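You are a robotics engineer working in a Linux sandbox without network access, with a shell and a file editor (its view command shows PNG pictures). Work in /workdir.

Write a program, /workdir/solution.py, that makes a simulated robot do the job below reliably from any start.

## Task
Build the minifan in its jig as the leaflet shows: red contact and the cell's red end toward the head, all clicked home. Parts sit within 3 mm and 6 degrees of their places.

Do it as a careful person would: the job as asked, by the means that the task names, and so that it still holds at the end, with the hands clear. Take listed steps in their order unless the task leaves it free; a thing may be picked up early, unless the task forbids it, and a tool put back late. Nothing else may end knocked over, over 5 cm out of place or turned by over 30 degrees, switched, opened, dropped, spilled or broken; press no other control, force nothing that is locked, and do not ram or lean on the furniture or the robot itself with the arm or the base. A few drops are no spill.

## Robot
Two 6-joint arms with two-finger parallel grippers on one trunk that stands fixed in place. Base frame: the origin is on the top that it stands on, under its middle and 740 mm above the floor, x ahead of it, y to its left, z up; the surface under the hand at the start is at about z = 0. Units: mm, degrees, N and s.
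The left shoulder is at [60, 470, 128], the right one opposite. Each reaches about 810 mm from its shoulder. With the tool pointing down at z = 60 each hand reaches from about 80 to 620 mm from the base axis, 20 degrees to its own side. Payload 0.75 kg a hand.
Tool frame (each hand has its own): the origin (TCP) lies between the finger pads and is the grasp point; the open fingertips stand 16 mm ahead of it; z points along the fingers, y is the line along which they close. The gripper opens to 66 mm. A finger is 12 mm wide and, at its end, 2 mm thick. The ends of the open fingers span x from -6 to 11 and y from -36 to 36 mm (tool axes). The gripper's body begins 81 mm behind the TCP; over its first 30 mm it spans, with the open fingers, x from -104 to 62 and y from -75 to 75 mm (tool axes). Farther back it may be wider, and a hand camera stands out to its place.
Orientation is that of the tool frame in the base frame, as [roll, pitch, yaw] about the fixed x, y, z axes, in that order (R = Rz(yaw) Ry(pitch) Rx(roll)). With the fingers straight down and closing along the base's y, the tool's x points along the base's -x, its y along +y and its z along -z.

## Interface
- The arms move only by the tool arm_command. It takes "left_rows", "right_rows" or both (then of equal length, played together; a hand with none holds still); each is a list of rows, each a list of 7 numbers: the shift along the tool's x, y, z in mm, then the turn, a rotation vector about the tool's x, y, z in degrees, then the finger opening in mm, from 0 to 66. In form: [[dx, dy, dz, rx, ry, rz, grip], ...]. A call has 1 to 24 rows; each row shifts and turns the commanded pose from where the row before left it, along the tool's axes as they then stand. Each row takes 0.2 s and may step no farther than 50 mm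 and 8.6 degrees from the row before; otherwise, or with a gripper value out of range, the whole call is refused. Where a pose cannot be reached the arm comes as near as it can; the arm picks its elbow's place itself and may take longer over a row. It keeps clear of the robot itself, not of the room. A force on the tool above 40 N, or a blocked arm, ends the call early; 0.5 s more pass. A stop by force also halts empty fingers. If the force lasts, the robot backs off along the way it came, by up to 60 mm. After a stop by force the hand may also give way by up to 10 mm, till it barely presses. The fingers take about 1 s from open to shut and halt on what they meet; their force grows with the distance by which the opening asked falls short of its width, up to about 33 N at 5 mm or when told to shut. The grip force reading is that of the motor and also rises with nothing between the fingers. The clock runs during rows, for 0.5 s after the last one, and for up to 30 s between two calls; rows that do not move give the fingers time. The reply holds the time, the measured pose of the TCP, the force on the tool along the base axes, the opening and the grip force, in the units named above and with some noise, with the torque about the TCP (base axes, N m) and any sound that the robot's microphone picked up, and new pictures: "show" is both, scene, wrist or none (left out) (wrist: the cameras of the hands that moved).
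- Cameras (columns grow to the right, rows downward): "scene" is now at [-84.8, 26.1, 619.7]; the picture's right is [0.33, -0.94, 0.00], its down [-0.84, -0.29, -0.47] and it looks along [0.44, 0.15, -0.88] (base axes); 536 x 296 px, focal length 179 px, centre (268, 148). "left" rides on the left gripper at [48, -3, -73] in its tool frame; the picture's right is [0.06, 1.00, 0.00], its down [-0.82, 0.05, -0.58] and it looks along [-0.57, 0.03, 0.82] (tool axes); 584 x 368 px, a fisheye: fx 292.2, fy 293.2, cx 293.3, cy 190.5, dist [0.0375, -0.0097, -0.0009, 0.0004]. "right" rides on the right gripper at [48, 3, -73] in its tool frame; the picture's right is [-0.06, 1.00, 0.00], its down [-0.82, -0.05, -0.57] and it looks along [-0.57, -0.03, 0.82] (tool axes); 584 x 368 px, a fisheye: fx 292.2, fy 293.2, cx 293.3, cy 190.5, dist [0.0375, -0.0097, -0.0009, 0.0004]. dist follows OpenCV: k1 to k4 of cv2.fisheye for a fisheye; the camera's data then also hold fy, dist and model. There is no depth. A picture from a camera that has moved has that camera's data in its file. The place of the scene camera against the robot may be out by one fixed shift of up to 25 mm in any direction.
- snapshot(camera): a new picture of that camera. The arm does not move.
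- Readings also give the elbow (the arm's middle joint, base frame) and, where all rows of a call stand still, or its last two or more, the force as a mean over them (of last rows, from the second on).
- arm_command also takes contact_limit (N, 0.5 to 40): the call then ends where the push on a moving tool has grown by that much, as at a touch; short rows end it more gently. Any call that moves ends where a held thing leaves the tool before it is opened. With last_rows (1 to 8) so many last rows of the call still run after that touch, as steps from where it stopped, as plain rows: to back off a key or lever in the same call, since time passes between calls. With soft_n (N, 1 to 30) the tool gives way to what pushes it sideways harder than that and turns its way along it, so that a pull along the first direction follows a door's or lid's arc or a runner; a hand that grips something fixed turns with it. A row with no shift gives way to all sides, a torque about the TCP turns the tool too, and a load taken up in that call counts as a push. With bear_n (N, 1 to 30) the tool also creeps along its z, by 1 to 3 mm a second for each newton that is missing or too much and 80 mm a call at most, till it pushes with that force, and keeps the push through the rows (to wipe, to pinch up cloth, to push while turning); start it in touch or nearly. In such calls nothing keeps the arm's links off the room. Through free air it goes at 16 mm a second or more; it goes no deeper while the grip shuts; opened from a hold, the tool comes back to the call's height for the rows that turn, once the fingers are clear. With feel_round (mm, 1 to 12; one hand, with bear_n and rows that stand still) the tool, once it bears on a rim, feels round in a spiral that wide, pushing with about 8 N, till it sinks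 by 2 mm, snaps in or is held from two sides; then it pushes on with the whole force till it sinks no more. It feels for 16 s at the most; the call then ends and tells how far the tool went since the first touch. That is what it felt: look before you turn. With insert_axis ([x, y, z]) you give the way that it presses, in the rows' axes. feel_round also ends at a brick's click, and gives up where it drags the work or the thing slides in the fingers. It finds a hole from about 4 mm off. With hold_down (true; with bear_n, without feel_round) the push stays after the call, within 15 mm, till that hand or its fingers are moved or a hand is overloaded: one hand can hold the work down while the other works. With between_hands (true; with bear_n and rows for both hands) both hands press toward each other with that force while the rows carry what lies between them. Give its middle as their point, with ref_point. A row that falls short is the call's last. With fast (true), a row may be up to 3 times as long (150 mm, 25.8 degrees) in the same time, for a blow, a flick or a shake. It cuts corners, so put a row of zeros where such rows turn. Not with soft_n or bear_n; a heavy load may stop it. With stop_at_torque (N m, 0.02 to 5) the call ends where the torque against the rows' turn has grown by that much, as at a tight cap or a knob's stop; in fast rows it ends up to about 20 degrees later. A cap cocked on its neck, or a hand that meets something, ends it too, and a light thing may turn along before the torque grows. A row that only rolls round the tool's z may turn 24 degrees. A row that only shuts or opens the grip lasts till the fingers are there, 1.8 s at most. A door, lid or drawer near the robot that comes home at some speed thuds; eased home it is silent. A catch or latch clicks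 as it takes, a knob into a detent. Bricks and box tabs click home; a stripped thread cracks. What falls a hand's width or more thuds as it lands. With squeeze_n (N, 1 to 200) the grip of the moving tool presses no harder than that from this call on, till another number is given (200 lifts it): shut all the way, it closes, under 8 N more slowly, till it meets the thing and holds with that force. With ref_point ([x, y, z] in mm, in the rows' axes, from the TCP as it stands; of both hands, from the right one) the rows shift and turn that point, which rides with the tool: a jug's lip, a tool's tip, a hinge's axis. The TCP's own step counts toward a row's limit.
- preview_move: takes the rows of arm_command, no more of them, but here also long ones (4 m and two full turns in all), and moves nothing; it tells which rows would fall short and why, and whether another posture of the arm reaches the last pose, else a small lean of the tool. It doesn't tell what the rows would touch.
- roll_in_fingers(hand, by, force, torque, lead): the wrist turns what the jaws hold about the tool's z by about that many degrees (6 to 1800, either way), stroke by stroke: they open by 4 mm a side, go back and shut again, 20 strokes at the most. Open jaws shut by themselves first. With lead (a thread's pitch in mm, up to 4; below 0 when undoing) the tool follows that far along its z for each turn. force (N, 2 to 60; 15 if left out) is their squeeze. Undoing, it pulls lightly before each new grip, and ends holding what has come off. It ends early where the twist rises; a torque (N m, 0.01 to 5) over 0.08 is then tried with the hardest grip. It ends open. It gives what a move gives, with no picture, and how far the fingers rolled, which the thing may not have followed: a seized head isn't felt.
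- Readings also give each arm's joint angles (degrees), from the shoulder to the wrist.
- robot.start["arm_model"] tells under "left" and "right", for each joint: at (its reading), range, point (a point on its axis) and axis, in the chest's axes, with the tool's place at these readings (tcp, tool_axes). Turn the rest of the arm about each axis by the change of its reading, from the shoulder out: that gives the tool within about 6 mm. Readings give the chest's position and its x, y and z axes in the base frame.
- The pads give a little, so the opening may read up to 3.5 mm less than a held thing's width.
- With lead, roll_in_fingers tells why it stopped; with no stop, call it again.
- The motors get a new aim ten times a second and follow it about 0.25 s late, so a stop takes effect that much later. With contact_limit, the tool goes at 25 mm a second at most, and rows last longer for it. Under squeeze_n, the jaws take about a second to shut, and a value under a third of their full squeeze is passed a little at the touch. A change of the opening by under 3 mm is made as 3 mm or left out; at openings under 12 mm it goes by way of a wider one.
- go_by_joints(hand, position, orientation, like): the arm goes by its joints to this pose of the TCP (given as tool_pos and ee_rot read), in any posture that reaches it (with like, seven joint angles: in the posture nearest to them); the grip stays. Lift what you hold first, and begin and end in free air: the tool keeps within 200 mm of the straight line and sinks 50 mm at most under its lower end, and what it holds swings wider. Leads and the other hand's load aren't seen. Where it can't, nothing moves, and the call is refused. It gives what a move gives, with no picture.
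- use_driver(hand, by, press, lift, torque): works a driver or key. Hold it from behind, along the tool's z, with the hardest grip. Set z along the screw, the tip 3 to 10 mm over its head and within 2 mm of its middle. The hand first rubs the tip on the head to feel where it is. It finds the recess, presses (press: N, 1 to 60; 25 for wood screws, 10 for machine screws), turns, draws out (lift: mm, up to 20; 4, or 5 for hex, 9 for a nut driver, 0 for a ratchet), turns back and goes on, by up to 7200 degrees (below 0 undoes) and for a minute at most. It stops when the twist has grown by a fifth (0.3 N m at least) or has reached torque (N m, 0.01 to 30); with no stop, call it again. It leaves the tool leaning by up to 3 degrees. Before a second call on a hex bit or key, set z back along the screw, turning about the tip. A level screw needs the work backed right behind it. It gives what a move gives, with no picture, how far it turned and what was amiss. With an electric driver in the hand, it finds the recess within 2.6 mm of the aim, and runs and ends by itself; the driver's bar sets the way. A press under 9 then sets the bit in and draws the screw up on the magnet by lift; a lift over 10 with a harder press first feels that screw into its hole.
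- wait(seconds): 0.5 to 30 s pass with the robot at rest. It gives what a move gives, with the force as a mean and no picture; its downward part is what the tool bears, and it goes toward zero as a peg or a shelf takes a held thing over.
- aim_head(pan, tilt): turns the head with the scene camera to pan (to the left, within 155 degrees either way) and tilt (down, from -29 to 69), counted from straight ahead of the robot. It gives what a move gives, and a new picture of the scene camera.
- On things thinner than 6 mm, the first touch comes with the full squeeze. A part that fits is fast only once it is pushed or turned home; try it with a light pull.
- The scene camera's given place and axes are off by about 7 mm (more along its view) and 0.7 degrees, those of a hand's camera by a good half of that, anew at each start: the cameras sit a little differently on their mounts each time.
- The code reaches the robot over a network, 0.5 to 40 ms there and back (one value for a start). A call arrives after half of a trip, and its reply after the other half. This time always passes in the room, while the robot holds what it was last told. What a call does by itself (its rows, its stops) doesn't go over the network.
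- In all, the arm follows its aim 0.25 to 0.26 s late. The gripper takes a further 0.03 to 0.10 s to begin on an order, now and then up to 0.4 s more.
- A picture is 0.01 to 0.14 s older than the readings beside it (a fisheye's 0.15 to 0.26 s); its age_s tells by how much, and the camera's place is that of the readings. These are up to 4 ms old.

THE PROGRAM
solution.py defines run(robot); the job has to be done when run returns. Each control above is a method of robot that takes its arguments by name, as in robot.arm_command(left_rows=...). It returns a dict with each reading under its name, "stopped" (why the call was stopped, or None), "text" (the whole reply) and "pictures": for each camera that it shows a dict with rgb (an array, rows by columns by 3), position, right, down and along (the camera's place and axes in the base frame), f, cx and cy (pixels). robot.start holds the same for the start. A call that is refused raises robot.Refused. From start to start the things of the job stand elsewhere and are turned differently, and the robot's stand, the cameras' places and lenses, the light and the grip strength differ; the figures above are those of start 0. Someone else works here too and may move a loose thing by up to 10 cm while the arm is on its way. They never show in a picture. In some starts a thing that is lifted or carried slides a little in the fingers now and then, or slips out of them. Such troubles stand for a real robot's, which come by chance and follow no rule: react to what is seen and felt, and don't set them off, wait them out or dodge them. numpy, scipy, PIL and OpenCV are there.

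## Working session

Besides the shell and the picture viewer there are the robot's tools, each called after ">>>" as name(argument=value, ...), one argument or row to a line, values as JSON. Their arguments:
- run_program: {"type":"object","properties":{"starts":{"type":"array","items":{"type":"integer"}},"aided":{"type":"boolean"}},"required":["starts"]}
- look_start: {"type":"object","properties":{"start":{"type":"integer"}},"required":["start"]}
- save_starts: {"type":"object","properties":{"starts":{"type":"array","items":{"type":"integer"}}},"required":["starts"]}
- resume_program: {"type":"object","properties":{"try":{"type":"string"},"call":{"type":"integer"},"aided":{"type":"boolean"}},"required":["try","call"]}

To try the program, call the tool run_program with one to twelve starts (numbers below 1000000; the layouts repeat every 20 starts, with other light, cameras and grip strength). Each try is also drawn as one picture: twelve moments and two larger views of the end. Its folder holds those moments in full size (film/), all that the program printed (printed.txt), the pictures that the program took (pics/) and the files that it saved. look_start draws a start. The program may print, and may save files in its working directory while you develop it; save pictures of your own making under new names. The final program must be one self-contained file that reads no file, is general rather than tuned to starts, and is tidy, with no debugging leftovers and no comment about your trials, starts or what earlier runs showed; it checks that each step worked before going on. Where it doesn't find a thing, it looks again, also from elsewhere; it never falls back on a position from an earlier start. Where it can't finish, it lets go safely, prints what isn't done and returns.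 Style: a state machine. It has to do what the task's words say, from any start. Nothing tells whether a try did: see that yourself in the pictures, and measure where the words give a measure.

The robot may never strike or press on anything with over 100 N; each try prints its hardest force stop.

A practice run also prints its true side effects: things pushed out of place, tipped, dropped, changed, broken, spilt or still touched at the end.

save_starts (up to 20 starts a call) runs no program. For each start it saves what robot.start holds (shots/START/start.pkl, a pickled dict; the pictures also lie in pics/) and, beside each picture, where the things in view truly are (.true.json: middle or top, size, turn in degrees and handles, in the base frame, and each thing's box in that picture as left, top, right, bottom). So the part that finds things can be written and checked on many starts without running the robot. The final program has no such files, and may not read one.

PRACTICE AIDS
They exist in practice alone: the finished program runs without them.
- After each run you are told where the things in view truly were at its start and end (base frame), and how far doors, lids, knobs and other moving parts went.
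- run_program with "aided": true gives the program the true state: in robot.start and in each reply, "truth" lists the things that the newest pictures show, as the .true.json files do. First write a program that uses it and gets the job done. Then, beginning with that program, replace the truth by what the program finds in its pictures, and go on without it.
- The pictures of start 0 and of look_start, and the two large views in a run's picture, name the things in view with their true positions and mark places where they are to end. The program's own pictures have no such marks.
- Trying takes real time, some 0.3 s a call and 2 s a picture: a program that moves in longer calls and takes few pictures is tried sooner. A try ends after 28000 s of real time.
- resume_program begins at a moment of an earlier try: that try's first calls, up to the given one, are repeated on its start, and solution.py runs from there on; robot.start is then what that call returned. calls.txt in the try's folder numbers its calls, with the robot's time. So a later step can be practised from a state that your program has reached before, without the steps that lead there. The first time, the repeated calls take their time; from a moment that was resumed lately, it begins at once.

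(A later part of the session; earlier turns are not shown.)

View /workdir/pics/a.png

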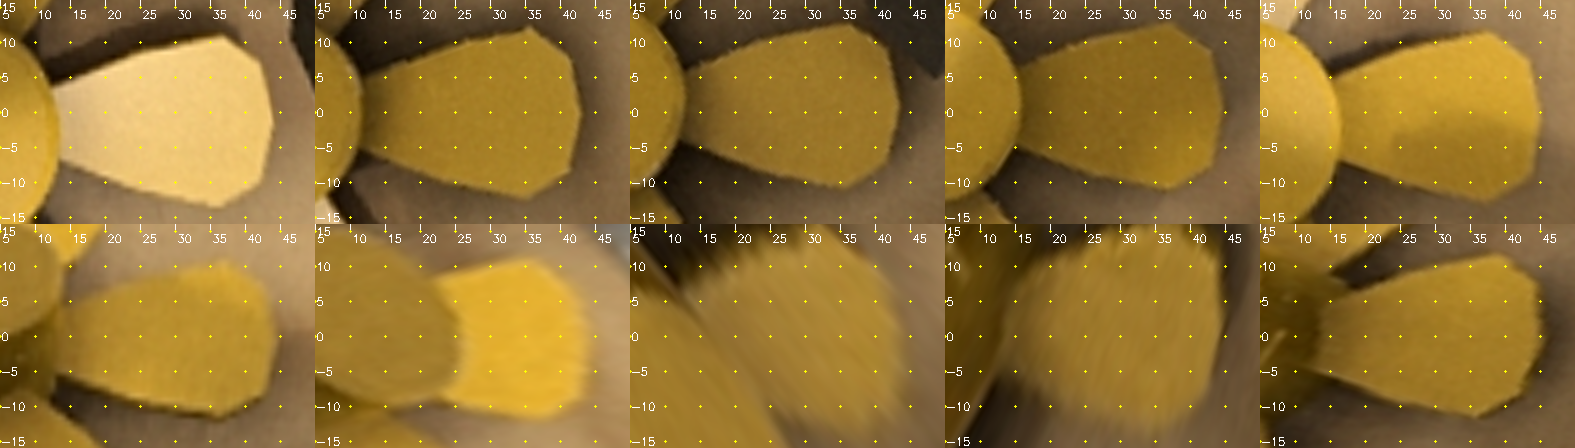

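```bash
cd /workdir; ls -la . src dev runs
```

```text
.:
total 40
drwxr-xr-x  8 agent agent 4096 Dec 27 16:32 .
drwxr-xr-x 22 root  root  4096 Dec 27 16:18 ..
drwxr-xr-x  2 agent agent 4096 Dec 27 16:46 dev
drwxr-xr-x  2 agent agent 4096 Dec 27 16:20 pics
drwxr-xr-x  8 agent agent 4096 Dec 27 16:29 runs
drwxr-xr-x 22 agent agent 4096 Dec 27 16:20 shots
-rw-r--r--  1 agent agent 2521 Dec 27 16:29 solution.py
drwxr-xr-x  2 agent agent 4096 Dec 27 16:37 src
drwxr-xr-x  3 agent agent 4096 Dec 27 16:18 start0

dev:
total 96
drwxr-xr-x 2 agent agent  4096 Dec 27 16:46 .
drwxr-xr-x 8 agent agent  4096 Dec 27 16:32 ..
-rw-r--r-- 1 agent agent  2876 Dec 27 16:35 P.pkl
-rw-r--r-- 1 agent agent  1857 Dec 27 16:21 base0.py
-rw-r--r-- 1 agent agent  6970 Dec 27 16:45 bundle.pkl
-rw-r--r-- 1 agent agent  2682 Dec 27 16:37 bundle.py
-rw-r--r-- 1 agent agent   342 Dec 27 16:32 data.py
-rw-r--r-- 1 agent agent  1424 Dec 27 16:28 kin.py
-rw-r--r-- 1 agent agent  2073 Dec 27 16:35 lib.py
-rw-r--r-- 1 agent agent 16837 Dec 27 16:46 obs.pkl
-rw-r--r-- 1 agent agent   840 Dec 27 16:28 plot.py
-rw-r--r-- 1 agent agent  6957 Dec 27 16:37 pmodel.py
-rw-r--r-- 1 agent agent   870 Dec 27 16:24 sheet.py
-rw-r--r-- 1 agent agent   778 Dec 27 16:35 t1.py
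-rw-r--r-- 1 agent agent   485 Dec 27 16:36 t2.py
-rw-r--r-- 1 agent agent   624 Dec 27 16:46 t3.py
-rw-r--r-- 1 agent agent  1453 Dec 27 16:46 t4.py
-rw-r--r-- 1 agent agent  1491 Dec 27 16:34 tri.py

runs:
total 32
drwxr-xr-x 8 agent agent 4096 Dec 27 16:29 .
drwxr-xr-x 8 agent agent 4096 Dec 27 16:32 ..
drwxr-xr-x 3 agent agent 4096 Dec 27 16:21 002_start2
drwxr-xr-x 4 agent agent 4096 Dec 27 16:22 003_start2
drwxr-xr-x 4 agent agent 4096 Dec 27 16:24 004_start8
drwxr-xr-x 4 agent agent 4096 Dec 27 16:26 005_start9
drwxr-xr-x 4 agent agent 4096 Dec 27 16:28 006_start9
drwxr-xr-x 4 agent agent 4096 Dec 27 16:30 007_start9

src:
total 28
drwxr-xr-x 2 agent agent 4096 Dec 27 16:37 .
drwxr-xr-x 8 agent agent 4096 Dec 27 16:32 ..
-rw-r--r-- 1 agent agent 7653 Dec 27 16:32 a_geom.py
-rw-r--r-- 1 agent agent 2213 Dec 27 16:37 b_model.py
-rw-r--r-- 1 agent agent 6926 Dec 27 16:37 c_align.py
```

```bash
cd /workdir; cat src/a_geom.py; cat src/b_model.py
```

```text
import cv2
import numpy as np
from scipy.spatial import ConvexHull
from scipy.spatial.transform import Rotation


# ---------------------------------------------------------------- poses

def pose(xyz=(0, 0, 0), rpy=(0, 0, 0)):
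    T = np.eye(4)
    T[:3, :3] = Rotation.from_euler("xyz", rpy, degrees=True).as_matrix()
    T[:3, 3] = xyz
    return T


def inv(T):
    S = np.eye(4)
    S[:3, :3] = T[:3, :3].T
    S[:3, 3] = -T[:3, :3].T @ T[:3, 3]
    return S


def twist(v):
    """The pose of a shift v[:3] (mm) and a rotation vector v[3:] (degrees)."""
    T = np.eye(4)
    T[:3, :3] = Rotation.from_rotvec(v[3:], degrees=True).as_matrix()
    T[:3, 3] = v[:3]
    return T


def untwist(T):
    return np.r_[T[:3, 3], Rotation.from_matrix(T[:3, :3]).as_rotvec(degrees=True)]


def apply(T, points):
    return np.asarray(points, float) @ T[:3, :3].T + T[:3, 3]


def yaw_of(T):
    return float(np.degrees(np.arctan2(T[1, 0] - T[0, 1], T[0, 0] + T[1, 1])))


def tilt_of(T):
    return float(np.degrees(np.arccos(np.clip(T[2, 2], -1, 1))))


def wrap(angle, period=360.0):
    return (angle + period / 2) % period - period / 2


def norm(v):
    return float(np.linalg.norm(v))


# ---------------------------------------------------------------- solids

class Solid:
    """A convex solid (cut by planes and maybe a cylinder about its z) with round bores."""

    def __init__(self, paint, normals, offsets, outline, radius=None, bores=(), at=None):
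        self.paint = list(PAINTS).index(paint)
        self.normals = np.asarray(normals, float)
        self.offsets = np.asarray(offsets, float)
        self.outline = np.asarray(outline, float)
        self.radius = radius
        self.bores = bores
        self.at = np.eye(4) if at is None else at


def hull(paint, points, bores=(), at=None):
    points = np.asarray(points, float)
    planes = np.unique(ConvexHull(points).equations.round(5), axis=0)
    first, second = np.triu_indices(len(points), 1)
    shares = np.linspace(0, 1, 2 + int(np.ptp(points, axis=0).max() / 25))[:, None, None]
    outline = (points[first] * shares + points[second] * (1 - shares)).reshape(-1, 3)
    return Solid(paint, planes[:, :3], -planes[:, 3], np.unique(outline, axis=0), None, bores, at)


def box(paint, xs, ys, zs, bores=(), at=None):
    return hull(paint, [(x, y, z) for x in xs for y in ys for z in zs], bores, at)


def disc(paint, radius, zs, bore=0, at=None):
    turn = np.radians(np.arange(0, 360, 20))
    outline = [(1.02 * radius * np.cos(a), 1.02 * radius * np.sin(a), z) for a in turn for z in zs]
    bores = [(0, 0, bore)] if bore else ()
    return Solid(paint, [(0, 0, -1), (0, 0, 1)], [-zs[0], zs[1]], outline, radius, bores, at)


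def cylinder_hits(eye, rays, radius):
    """Inverse distances at which rays enter and leave a cylinder about z (0 where they miss)."""
    a = float(eye[0] ** 2 + eye[1] ** 2 - radius ** 2) or 1e-6
    b = float(eye[0]) * rays[0] + float(eye[1]) * rays[1]
    square = b * b - a * (rays[0] ** 2 + rays[1] ** 2)
    root = np.sqrt(np.maximum(square, 0))
    leave = (-b - root) / a
    if a < 0:
        return np.full_like(b, 1e3), leave
    return np.where(square > 0, (root - b) / a, 0), leave


def cast(solid, eye, rays):
    """Inverse distance and surface normal where rays (3 x n) from eye meet the solid."""
    gaps = solid.offsets - solid.normals @ eye
    gaps[np.abs(gaps) < 1e-4] = 1e-4
    front = gaps < 0
    hits = (solid.normals / gaps[:, None]).astype(np.float32) @ rays
    enter = np.full(rays.shape[1], 1e3, np.float32)
    face = np.zeros(rays.shape[1], np.int8)
    for k in np.flatnonzero(front):
        later = hits[k] < enter
        np.copyto(enter, hits[k], where=later)
        face[later] = k
    leave = hits[~front].max(axis=0, initial=1e-6)
    if solid.radius:
        wall, back = cylinder_hits(eye, rays, solid.radius)
        face[wall < enter] = -1
        enter, leave = np.minimum(enter, wall), np.maximum(leave, back)
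    for k, (x, y, radius) in enumerate(solid.bores):
        wall, back = cylinder_hits(eye - (x, y, 0), rays, radius)
        inside = (wall > enter) & (back < enter)
        enter = np.where(inside, back, enter)
        face[inside] = -2 - k
    enter[(enter <= leave) | (enter > 1)] = 0
    return enter, face


# ---------------------------------------------------------------- camera

class Lens:
    """The fisheye of a hand camera, for pictures shrunk by a whole factor."""

    def __init__(self, picture, shrink=1):
        self.shrink = shrink
        self.height, self.width = (n // shrink for n in picture["rgb"].shape[:2])
        self.focal = np.array([picture["f"], picture["fy"]]) / shrink
        self.centre = (np.array([picture["cx"], picture["cy"]]) + 0.5) / shrink - 0.5
        self.series = np.r_[np.asarray(picture["dist"])[::-1], 1.0]
        grid = np.stack(np.meshgrid(np.arange(self.width), np.arange(self.height)), -1)
        self.rays = np.moveaxis(self.ray(grid), -1, 0).astype(np.float32).copy()
        self.usable = self.rays[2] > np.cos(np.radians(58))

    def ray(self, pixels):
        xy = (pixels - self.centre) / self.focal
        bent = np.maximum(np.linalg.norm(xy, axis=-1, keepdims=True), 1e-9)
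        angle = bent
        for _ in range(6):
            angle = bent / np.polyval(self.series, angle ** 2)
        return np.concatenate([xy * np.sin(angle) / bent, np.cos(angle)], -1)

    def project(self, points):
        across = np.maximum(np.hypot(points[..., :1], points[..., 1:2]), 1e-9)
        angle = np.arctan2(across, points[..., 2:])
        bent = angle * np.polyval(self.series, np.minimum(angle, 1.5) ** 2)
        return points[..., :2] * (bent / across) * self.focal + self.centre


class Drawing:
    """What a lens would see of bodies, each given as (solids, pose in the camera's frame)."""

    def __init__(self, lens, bodies, up):
        shape = (lens.height, lens.width)
        self.near = np.zeros(shape, np.float32)
        self.body = np.full(shape, -1, np.int16)
        self.paint = np.zeros(shape, np.int16)
        self.light = np.zeros(shape, np.float32)
        for index, (solids, T) in enumerate(bodies):
            for solid in solids:
                self.add(lens, solid, T @ solid.at, index, up)

    def add(self, lens, solid, T, index, up):
        outline = apply(T, solid.outline)
        outline = outline[outline[:, 2] > 0]
        if not len(outline):
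            return
        pixels = lens.project(outline)
        x0, y0 = np.maximum(pixels.min(0) - 2, 0).astype(int)
        x1, y1 = np.minimum(pixels.max(0) + 4, (lens.width, lens.height)).astype(int)
        if x1 <= x0 or y1 <= y0:
            return
        area = np.s_[y0:y1, x0:x1]
        rays = T[:3, :3].T.astype(np.float32) @ lens.rays[:, y0:y1, x0:x1].reshape(3, -1)
        near, face = cast(solid, inv(T)[:3, 3], rays)
        near, face = near.reshape(y1 - y0, -1), face.reshape(y1 - y0, -1)
        shown = near > self.near[area]
        facing = np.maximum(solid.normals @ T[:3, :3].T @ up, 0)
        light = np.r_[facing, np.zeros(len(solid.bores) + 1)].astype(np.float32)[face]
        if solid.radius and abs(T[:3, 2] @ up) < 0.7:
            spots = inv(T)[:2, 3:] + rays[:2] / np.maximum(near.ravel(), 1e-6)
            rounded = np.clip((up @ T[:3, :2]) @ spots / solid.radius, 0, 1).reshape(near.shape)
            light = np.where(face == -1, rounded, light)
        np.copyto(self.near[area], near, where=shown)
        np.copyto(self.body[area], index, where=shown)
        np.copyto(self.paint[area], solid.paint, where=shown)
        np.copyto(self.light[area], light, where=shown, casting="unsafe")


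# ---------------------------------------------------------------- the kit, the jig and the hand
# The jig's frame has its origin on the board under the middle of the fan's head, with x from
# the handle to the head. A part's frame has its origin under its middle and the jig's axes.

PAINTS = {
    "table": ((115, 140, 110), (115, 140, 110)),
    "wood": ((195, 155, 100), (125, 95, 60)),
    "block": ((150, 98, 58), (85, 55, 32)),
    "teal": ((55, 160, 140), (22, 88, 76)),
    "teal floor": ((45, 128, 112), (22, 88, 76)),
    "gap": ((100, 88, 52), (100, 88, 52)),
    "white": ((200, 195, 182), (130, 124, 112)),
    "grey": ((62, 60, 58), (36, 30, 25)),
    "black": ((52, 52, 50), (26, 24, 20)),
    "hole": ((35, 25, 15), (35, 25, 15)),
    "red": ((195, 48, 42), (115, 28, 22)),
    "blue": ((55, 92, 160), (32, 52, 98)),
    "green": ((35, 105, 48), (18, 55, 25)),
    "orange": ((210, 98, 35), (135, 60, 20)),
    "yellow": ((205, 160, 35), (125, 95, 20)),
    "brass": ((170, 128, 35), (125, 90, 20)),
    "steel": ((165, 160, 152), (125, 100, 68)),
    "switch": ((125, 120, 112), (26, 24, 20)),
    "tin": ((135, 110, 75), (115, 90, 55)),
    "finger": ((40, 38, 34), (36, 34, 30)),
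    "knuckle": ((40, 38, 34), (36, 34, 30)),
}
VAGUE_PAINTS = ("knuckle",)


def turned(degrees):
    return pose(rpy=(0, 0, degrees))


def mirrored(paint, xs, ys, zs):
    return [box(paint, xs, side * np.array(ys), zs) for side in (1, -1)]


def finger(side):
    blade = [(-1.5, 0, 16), (8, 0, 16), (-1.5, 2, 16), (8, 2, 16),
             (-21.5, 5.8, -36), (18.8, 5.8, -36), (-21.5, 8, -36), (18.8, 23.5, -36)]
    section = [(19, -33), (27, -41), (28.5, -50), (25, -60), (-30, -60), (-21, -36)]
    knuckle = [(x, y, z) for x, z in section for y in (6.5, 80)]
    return [hull(paint, np.array(points) * (1, side, 1))
            for paint, points in (("finger", blade), ("knuckle", knuckle))]


FINGERS = {side: finger(side) for side in (1, -1)}

BOARD = [box("wood", (-227, 83), (-370, 370), (-21, 0))]
SHELL = [
    disc("teal", 52, (0, 16), 49.5),
    disc("teal floor", 20, (0, 2.5)),
    box("teal floor", (-178, -50), (-20, 20), (0, 2.5)),
    *mirrored("teal", (-178, -48), (17.8, 20), (0, 11)),
]
```

```bash
cd /workdir; cat src/c_align.py; cat dev/pmodel.py
```

```text
# ---------------------------------------------------------------- fitting models to pictures

def tones(rgb):
    """Two hue channels, which shadows hardly change, and a damped brightness."""
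    mix = np.array([[1.4, -1.4, 0], [0.5, 0.5, -1], [0.15, 0.15, 0.15]], np.float32)
    return cv2.transform(np.log(rgb + 16), mix)


def blur(image, sigma):
    return cv2.GaussianBlur(image, (0, 0), sigma)


def sample(image, pixels):
    pixels = pixels.astype(np.float32)
    return cv2.remap(image, pixels[..., 0], pixels[..., 1], cv2.INTER_LINEAR,
                     borderMode=cv2.BORDER_REPLICATE)


def colour_in(drawing, rgb):
    """The drawing in colours, under the light and colour cast that the board shows."""
    table = np.array(list(PAINTS.values()), np.float32)
    top, side = table[drawing.paint, 0], table[drawing.paint, 1]
    image = side + (top - side) * drawing.light[..., None]
    wood = drawing.paint == list(PAINTS).index("wood")
    if wood.sum() > 200:
        image *= np.median(rgb[wood][::7], axis=0) / table[list(PAINTS).index("wood"), 0]
    return np.minimum(image, 255)


def find_edges(model, drawing, lens, spacing):
    """Pixels on the drawn edges, their normals, and the pixel of the surface that makes each."""
    gx, gy = cv2.Sobel(model, cv2.CV_32F, 1, 0) / 8, cv2.Sobel(model, cv2.CV_32F, 0, 1) / 8
    total = np.ones((1, 3), np.float32)
    xx, yy, xy = (cv2.transform(a * b, total) for a, b in ((gx, gx), (gy, gy), (gx, gy)))
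    strength = np.sqrt(xx + yy)
    rows, cols = np.nonzero((strength > 0.02) & lens.usable)
    angle = 0.5 * np.arctan2(2 * xy[rows, cols], xx[rows, cols] - yy[rows, cols])
    pixels, normals = np.c_[cols, rows], np.c_[np.cos(angle), np.sin(angle)]
    keep = np.where(np.abs(normals[:, 0]) > 0.707, rows, cols) % spacing == 0
    keep &= (pixels > 3).all(1) & (pixels < (lens.width - 4, lens.height - 4)).all(1)
    pixels, normals = pixels[keep], normals[keep]
    if len(pixels):
        ridge = sample(strength, pixels[:, None] + normals[:, None] * [[-1], [0], [1]])
        keep = (ridge[:, 1] > ridge[:, 0]) & (ridge[:, 1] >= ridge[:, 2])
        pixels, normals = pixels[keep], normals[keep]
    beside = np.rint(pixels[:, None] + normals[:, None] * [[-1.4], [0], [1.4]]).astype(int)
    nearest = drawing.near[beside[..., 1], beside[..., 0]].argmax(1)
    return pixels, normals, beside[np.arange(len(pixels)), nearest]


def match_edges(model, seen, pixels, normals, step, reach):
    """How well the picture across each edge matches the drawing, for a range of shifts."""
    half = 8
    along = np.arange(-half - reach, half + reach + 1) * step
    lines = pixels[:, None] + normals[:, None] * along[:, None]
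    drawn = sample(model, lines[:, reach:-reach])
    drawn = drawn - drawn.mean(1, keepdims=True)
    found = np.lib.stride_tricks.sliding_window_view(sample(seen, lines), 2 * half + 1, axis=1)
    found = found - found.mean(-1, keepdims=True)
    drawn_power = (drawn ** 2).sum((1, 2))[:, None]
    found_power = np.einsum("nsck,nsck->ns", found, found)
    product = np.einsum("nkc,nsck->ns", drawn, found)
    likeness = product / np.sqrt(drawn_power * (found_power + 0.12 * drawn_power + 0.01))
    return along[half:-half], likeness


class Fit:
    """The parameters with which a model of the scene best explains one picture.

    place(x) gives the bodies for parameters x, whose prior is 0 +- spread.
    """

    STAGES = {"wide": (2, 2.0, 1.4, 12), "near": (2, 1.0, 0.6, 8), "fine": (1, 1.1, 0.5, 7)}

    def __init__(self, rgb, lenses, place, spread, up, stages, start=None):
        self.rgb, self.lenses, self.place, self.up = rgb, lenses, place, up
        self.spread = np.asarray(spread, float)
        self.x = np.zeros(len(self.spread)) if start is None else np.array(start, float)
        self.error = self.spread.copy()
        self.body, self.likeness = np.zeros(0, int), np.zeros(0)
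        for stage in stages:
            self.refine(*self.STAGES[stage])

    def refine(self, shrink, sigma, step, reach):
        lens = self.lenses[shrink]
        rgb = cv2.resize(self.rgb, (lens.width, lens.height), interpolation=cv2.INTER_AREA)
        rgb = rgb.astype(np.float32)
        bodies = self.place(self.x)
        drawing = self.drawing = Drawing(lens, bodies, self.up)
        model = tones(blur(colour_in(drawing, rgb), sigma))
        seen = tones(blur(rgb, np.sqrt(max(sigma ** 2 - (0.9 / shrink) ** 2, 0.3))))
        pixels, normals, source = find_edges(model, drawing, lens, 2)
        vague = np.isin(drawing.paint, [list(PAINTS).index(p) for p in VAGUE_PAINTS])
        vague = cv2.dilate(vague.astype(np.uint8), np.ones((7, 7), np.uint8))
        keep = (vague[pixels[:, 1], pixels[:, 0]] == 0)
        keep &= drawing.body[source[:, 1], source[:, 0]] >= 0
        pixels, normals, source = pixels[keep], normals[keep], source[keep]
        if len(pixels) < 10:
            return
        body = drawing.body[source[:, 1], source[:, 0]]
        points = lens.ray(pixels) / drawing.near[source[:, 1], source[:, 0], None]
        backs = [inv(T) for _, T in bodies]

        def shifts(x):
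            moves = np.array([T @ back for (_, T), back in zip(self.place(x), backs)])[body]
            moved = np.einsum("nij,nj->ni", moves[:, :3, :3], points) + moves[:, :3, 3]
            return ((lens.project(moved) - pixels) * normals).sum(1)

        slopes = np.stack([shifts(self.x + d) for d in 0.01 * np.eye(len(self.x))], 1) / 0.01
        offsets, likeness = match_edges(model, seen, pixels, normals, step, reach)
        odds = np.exp(14 * (likeness - 0.6))
        change = np.zeros(len(self.x))
        prior = np.diag(self.spread ** -2.0)
        for width in np.geomspace(0.6 * reach * step, 1.6 * step, 9):
            expected = slopes @ change
            belief = odds * np.exp(-0.5 * ((offsets - expected[:, None]) / width) ** 2)
            mass = belief.sum(1) + 1e-9
            target = belief @ offsets / mass
            doubt = belief @ offsets ** 2 / mass - target ** 2
            weight = mass / (mass + 8 * width / step) / (1.0 + 2 * doubt)
            weight /= 1 + ((target - expected) / width) ** 2
            system = slopes.T @ (slopes * weight[:, None]) + prior
            change = np.linalg.solve(system, slopes.T @ (weight * target) - prior @ self.x)
        self.x = self.x + change
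        self.error = np.sqrt(np.diag(np.linalg.inv(system)))
        close = np.abs(offsets - (slopes @ change)[:, None]) <= 2.1 * step
        self.body, self.likeness = body, np.where(close, likeness, -1).max(1)
        self.slopes = slopes
        self.debug = (pixels, normals, target - slopes @ change, weight, model, seen)

    def support(self, index):
        """How many edge points of a body the picture bears out, and their share."""
        good = self.likeness[self.body == index] > 0.6
        return int(good.sum()), float(good.mean()) if len(good) else 0.0
D0=dict(
 b_x0=-227,b_x1=83,
 s_R=52,s_r=49.7,s_h=16,s_hub=19.5,s_fl=2.3,s_cupR=14,s_cupr=12.3,s_cuph=7,s_sp=1.2,s_m0=33.5,s_m1=35.3,s_tail=-177,s_w=20,s_wi=18,s_wh=9.8,s_notch=4.5,s_tin=-175,
 s_a0=-163.3,s_a1=-161,s_a2=-156.7,s_a3=-151.5,s_b0=-85,s_b1=-87.3,s_b2=-91.7,s_b3=-96.7,s_sy=13.2,s_by=9.3,s_bh=9.8,s_px=-169.5,s_pr=1.9,s_ph=12.5,
 s_qx=-61,s_qy=9.5,s_qr=1.7,s_qh=10,s_sh=5,s_sr=3,s_l0=-79.5,s_l1=-77,s_ly=7.7,s_plus=-105,s_minus=-146,s_ml=6.4,s_mw=1.25,
 j_h=7,j_r0=52.4,j_r1=65,j_w=11,j_a1=62,j_a2=135,j_w2=10,j_r2=66,j_x0=-76,j_x1=-57,j_y=58.5,j_x2=-172,j_x3=-140,j_y2=34,j_in=20.3,
 motor_R=12,motor_h=12,motor_r1=4,motor_h1=15.5,motor_r2=2.5,motor_h2=25,
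 clamp_R=17.5,clamp_h=15,clamp_r=4.7,
 rotor_R=12,rotor_h=15,rotor_z=5,rotor_p=22,rotor_L=44,rotor_w=9.5,rotor_w0=4,rotor_m=34,rotor_w1=4.5,rotor_a=0,rotor_x=18,rotor_y=155,
 grille_R=52,grille_r=49.7,grille_z0=4,grille_z1=27,grille_t=2.2,grille_hub=19,grille_b=13,grille_h=37,grille_sp=1.2,grille_m0=33.5,grille_m1=35.3,grille_lip=49.3,grille_x=6,grille_y=290,
 cap_R=16,cap_h=12,
 pcb_X=12,pcb_Y=14,pcb_t=1.8,pcb_hx=7.5,pcb_hy=9.5,pcb_hr=2.2,pcb_sx=0,pcb_s=6,pcb_sh=9,pcb_r=2.6,pcb_h=15,pcb_u=-8.5,pcb_uy=3.7,pcb_uh=4.5,
 button_R=6.5,button_h=12,
 cover_X=15,cover_Y=20,cover_h=20,cover_r=7.2,cover_z=3,cover_hx=0,
 lid_X=47,lid_Y=20,lid_h=20,lid_z=3,
 eye_x0=4.5,eye_x1=15.5,eye_Y=7.5,eye_h=13,eye_r=2.3,eye_R=8,eye_cx=-7.5,eye_b=4.3,eye_z0=2,eye_z1=8,eye_n=4,
 red_X=1.7,red_Y=12.8,red_h=17,red_py=5,red_pz=14,red_HX=7,red_HY=18,red_hx=2.6,red_hy=13.5,red_Hh=7,
 cell_R=9,cell_L=32.5,cell_e=22,cell_HX=25,cell_HY=12.5,cell_hy=8,cell_Hh=4,
)
def spokes(paint,r0,r1,half,zs): return [box(paint,(r0,r1),(-half,half),zs,at=turned(a)) for a in range(0,360,18)]
def frame(paint,X,Y,x,y,h): return [box(paint,(s*x,s*X),(-Y,Y),(0,h)) for s in (1,-1)]+mirrored(paint,(-X,X),(y,Y),(0,h))
def build(dd,only=None):
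    d=type('D',(),dd); o={}
    def want(k): return only is None or only==k
    if want('b'): o['b']=[box('wood',(d.b_x0,d.b_x1),(-370,370),(-21,0))]
    if want('j'):
        o['j']=[box('block',(d.j_r0,d.j_r1),(-d.j_w,d.j_w),(0,d.j_h),at=turned(a)) for a in (0,d.j_a1,-d.j_a1)]+[box('block',(d.j_r0,d.j_r2),(-d.j_w2,d.j_w2),(0,d.j_h),at=turned(a)) for a in (d.j_a2,-d.j_a2)]+mirrored('block',(d.j_x0,d.j_x1),(d.j_in,d.j_y),(0,d.j_h))+mirrored('block',(d.j_x2,d.j_x3),(d.j_in,d.j_y2),(0,d.j_h))
    if want('s'):
        F=d.s_fl
        o['s']=[disc('teal',d.s_R,(0,d.s_h),d.s_r),disc('gap',50,(0,0.1)),disc('teal floor',d.s_hub,(0,F)),disc('teal',d.s_cupR,(0,d.s_cuph),d.s_cupr),disc('teal floor',d.s_m1,(0,F),d.s_m0),*spokes('teal floor',18,50,d.s_sp,(0,F)),
         box('teal floor',(d.s_tail,-47),(-d.s_w+.1,d.s_w-.1),(0,F),at=None,bores=[(0,0,51)]),*mirrored('teal',(d.s_tail,-47.5),(d.s_wi,d.s_w),(0,d.s_wh)),*mirrored('teal',(d.s_tail,d.s_tin),(d.s_notch,19),(0,d.s_wh)),
         box('teal',(d.s_a0,d.s_a1),(-19,19),(0,d.s_bh)),box('teal',(d.s_b1,d.s_b0),(-19,19),(0,d.s_bh)),
         *mirrored('teal',(d.s_a0,d.s_a3),(d.s_sy,19),(0,d.s_bh)),*mirrored('teal',(d.s_a2,d.s_a3),(d.s_by,19),(0,d.s_bh)),
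         *mirrored('teal',(d.s_b3,d.s_b0),(d.s_sy,19),(0,d.s_bh)),*mirrored('teal',(d.s_b3,d.s_b2),(d.s_by,19),(0,d.s_bh)),
         *mirrored('hole',(d.s_a1,d.s_a2),(d.s_by,d.s_sy),(0,F+.1)),*mirrored('hole',(d.s_b2,d.s_b1),(d.s_by,d.s_sy),(0,F+.1)),
         disc('teal',d.s_pr,(0,d.s_ph),at=pose((d.s_px,0,0))),*[disc('teal',d.s_qr,(0,d.s_qh),at=pose((d.s_qx,s*d.s_qy,0))) for s in (1,-1)],
         *[disc('teal floor',d.s_sr,(0,d.s_sh),at=pose((d.s_qx,s*d.s_qy,0))) for s in (1,-1)],box('teal floor',(d.s_l0,d.s_l1),(-d.s_ly,d.s_ly),(0,d.s_sh)),
         box('red',(d.s_plus-d.s_mw,d.s_plus+d.s_mw),(-d.s_ml,d.s_ml),(0,F+.1)),box('red',(d.s_plus-d.s_ml,d.s_plus+d.s_ml),(-d.s_mw,d.s_mw),(0,F+.1)),
         box('black',(d.s_minus-d.s_mw,d.s_minus+d.s_mw),(-d.s_ml,d.s_ml),(0,F+.1))]
    if want('motor'): o['motor']=[disc('steel',d.motor_R,(0,d.motor_h)),disc('brass',d.motor_r1,(1,d.motor_h1)),disc('brass',d.motor_r2,(1,d.motor_h2))]
    if want('clamp'): o['clamp']=[disc('grey',d.clamp_R,(0,d.clamp_h),d.clamp_r),disc('hole',9,(0,1))]
    if want('rotor'):
        pts=[(x,s*y,z) for x,y in [(10,d.rotor_w0),(d.rotor_m,d.rotor_w),(d.rotor_L,d.rotor_w1)] for s in (1,-1) for z in (-.6,.6)]
        o['rotor']=[disc('yellow',d.rotor_R,(0,d.rotor_h))]+[hull('yellow',pts,at=turned(-90+72*k+d.rotor_a)@pose((0,0,d.rotor_z),(d.rotor_p,0,0))) for k in range(5)]
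    if want('grille'):
        zs=(d.grille_z1-d.grille_t,d.grille_z1)
        o['grille']=[disc('white',d.grille_R,(d.grille_z0,d.grille_z1),d.grille_r),disc('white',d.grille_lip,(0,d.grille_z0),d.grille_lip-2),disc('white',d.grille_hub,zs),disc('white',d.grille_m1,zs,d.grille_m0),disc('white',d.grille_b,(zs[0],d.grille_h)),*spokes('white',18,50,d.grille_sp,zs)]
    if want('cap'): o['cap']=[disc('teal',d.cap_R,(0,d.cap_h))]
    if want('pcb'): o['pcb']=[box('green',(-d.pcb_X,d.pcb_X),(-d.pcb_Y,d.pcb_Y),(0,d.pcb_t),bores=[(d.pcb_hx,s*d.pcb_hy,d.pcb_hr) for s in (1,-1)]),box('switch',(d.pcb_sx-d.pcb_s,d.pcb_sx+d.pcb_s),(-d.pcb_s,d.pcb_s),(1,d.pcb_sh)),disc('black',d.pcb_r,(1,d.pcb_h),at=pose((d.pcb_sx,0,0))),box('steel',(-d.pcb_X,d.pcb_u),(-d.pcb_uy,d.pcb_uy),(1,d.pcb_uh))]
    if want('button'): o['button']=[disc('orange',d.button_R,(0,d.button_h))]
    if want('cover'): o['cover']=[box('white',(-d.cover_X,d.cover_X),(-d.cover_Y,d.cover_Y),(d.cover_z,d.cover_h)),disc('hole',d.cover_r,(5,d.cover_h+.1),at=pose((d.cover_hx,0,0))),box('white',(-d.cover_X+2,d.cover_X-2),(-17.7,17.7),(0,5))]
    if want('lid'): o['lid']=[box('white',(-d.lid_X,d.lid_X),(-d.lid_Y,d.lid_Y),(d.lid_z,d.lid_h)),box('white',(-d.lid_X+2,d.lid_X-2),(-17.7,17.7),(0,5))]
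    if want('eye'): o['eye']=[box('orange',(d.eye_x0,d.eye_x1),(-d.eye_Y,d.eye_Y),(0,d.eye_h),bores=[((d.eye_x0+d.eye_x1)/2,0,d.eye_r)]),disc('orange',d.eye_R,(d.eye_z0,d.eye_z1),d.eye_b,at=pose((d.eye_cx,0,0))),box('orange',(d.eye_cx+6,d.eye_x0+1),(-d.eye_n,d.eye_n),(d.eye_z0,d.eye_z1))]
    if want('red'):
        o['red']=[s for c,y in (('red',0),('black',-80)) for s in [box(c,(-d.red_X,d.red_X),(y-d.red_Y,y+d.red_Y),(0,d.red_h)),box('tin',(-d.red_X-.2,d.red_X+.2),(y-d.red_py,y+d.red_py),(3,d.red_pz))]]
        for y in (0,-80):
            for s in frame('block',d.red_HX,d.red_HY,d.red_hx,d.red_hy,d.red_Hh): s.at=pose((0,y,0)); o['red'].append(s)
    if want('cell'):
        A=pose((0,0,d.cell_R),(0,90,0))
        o['cell']=[disc('blue',d.cell_R,(-d.cell_L,d.cell_e),at=A),disc('red',d.cell_R,(d.cell_e,d.cell_L),at=A),disc('tin',7,(-d.cell_L-.1,0),at=A)]+mirrored('block',(-d.cell_HX,d.cell_HX),(d.cell_hy,d.cell_HY),(0,d.cell_Hh))
    AT=dict(motor=(-87,120),pcb=(-172,120),red=(-117,-125),cell=(-2,-305),eye=(-137,-295),clamp=(-97,200),rotor=(d.rotor_x,d.rotor_y),grille=(d.grille_x,d.grille_y),cap=(-112,285),button=(-177,200),cover=(23,-120),lid=(0,-212))
    return {k:(v,pose((*AT.get(k,(0,0)),0))) for k,v in o.items()}
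```

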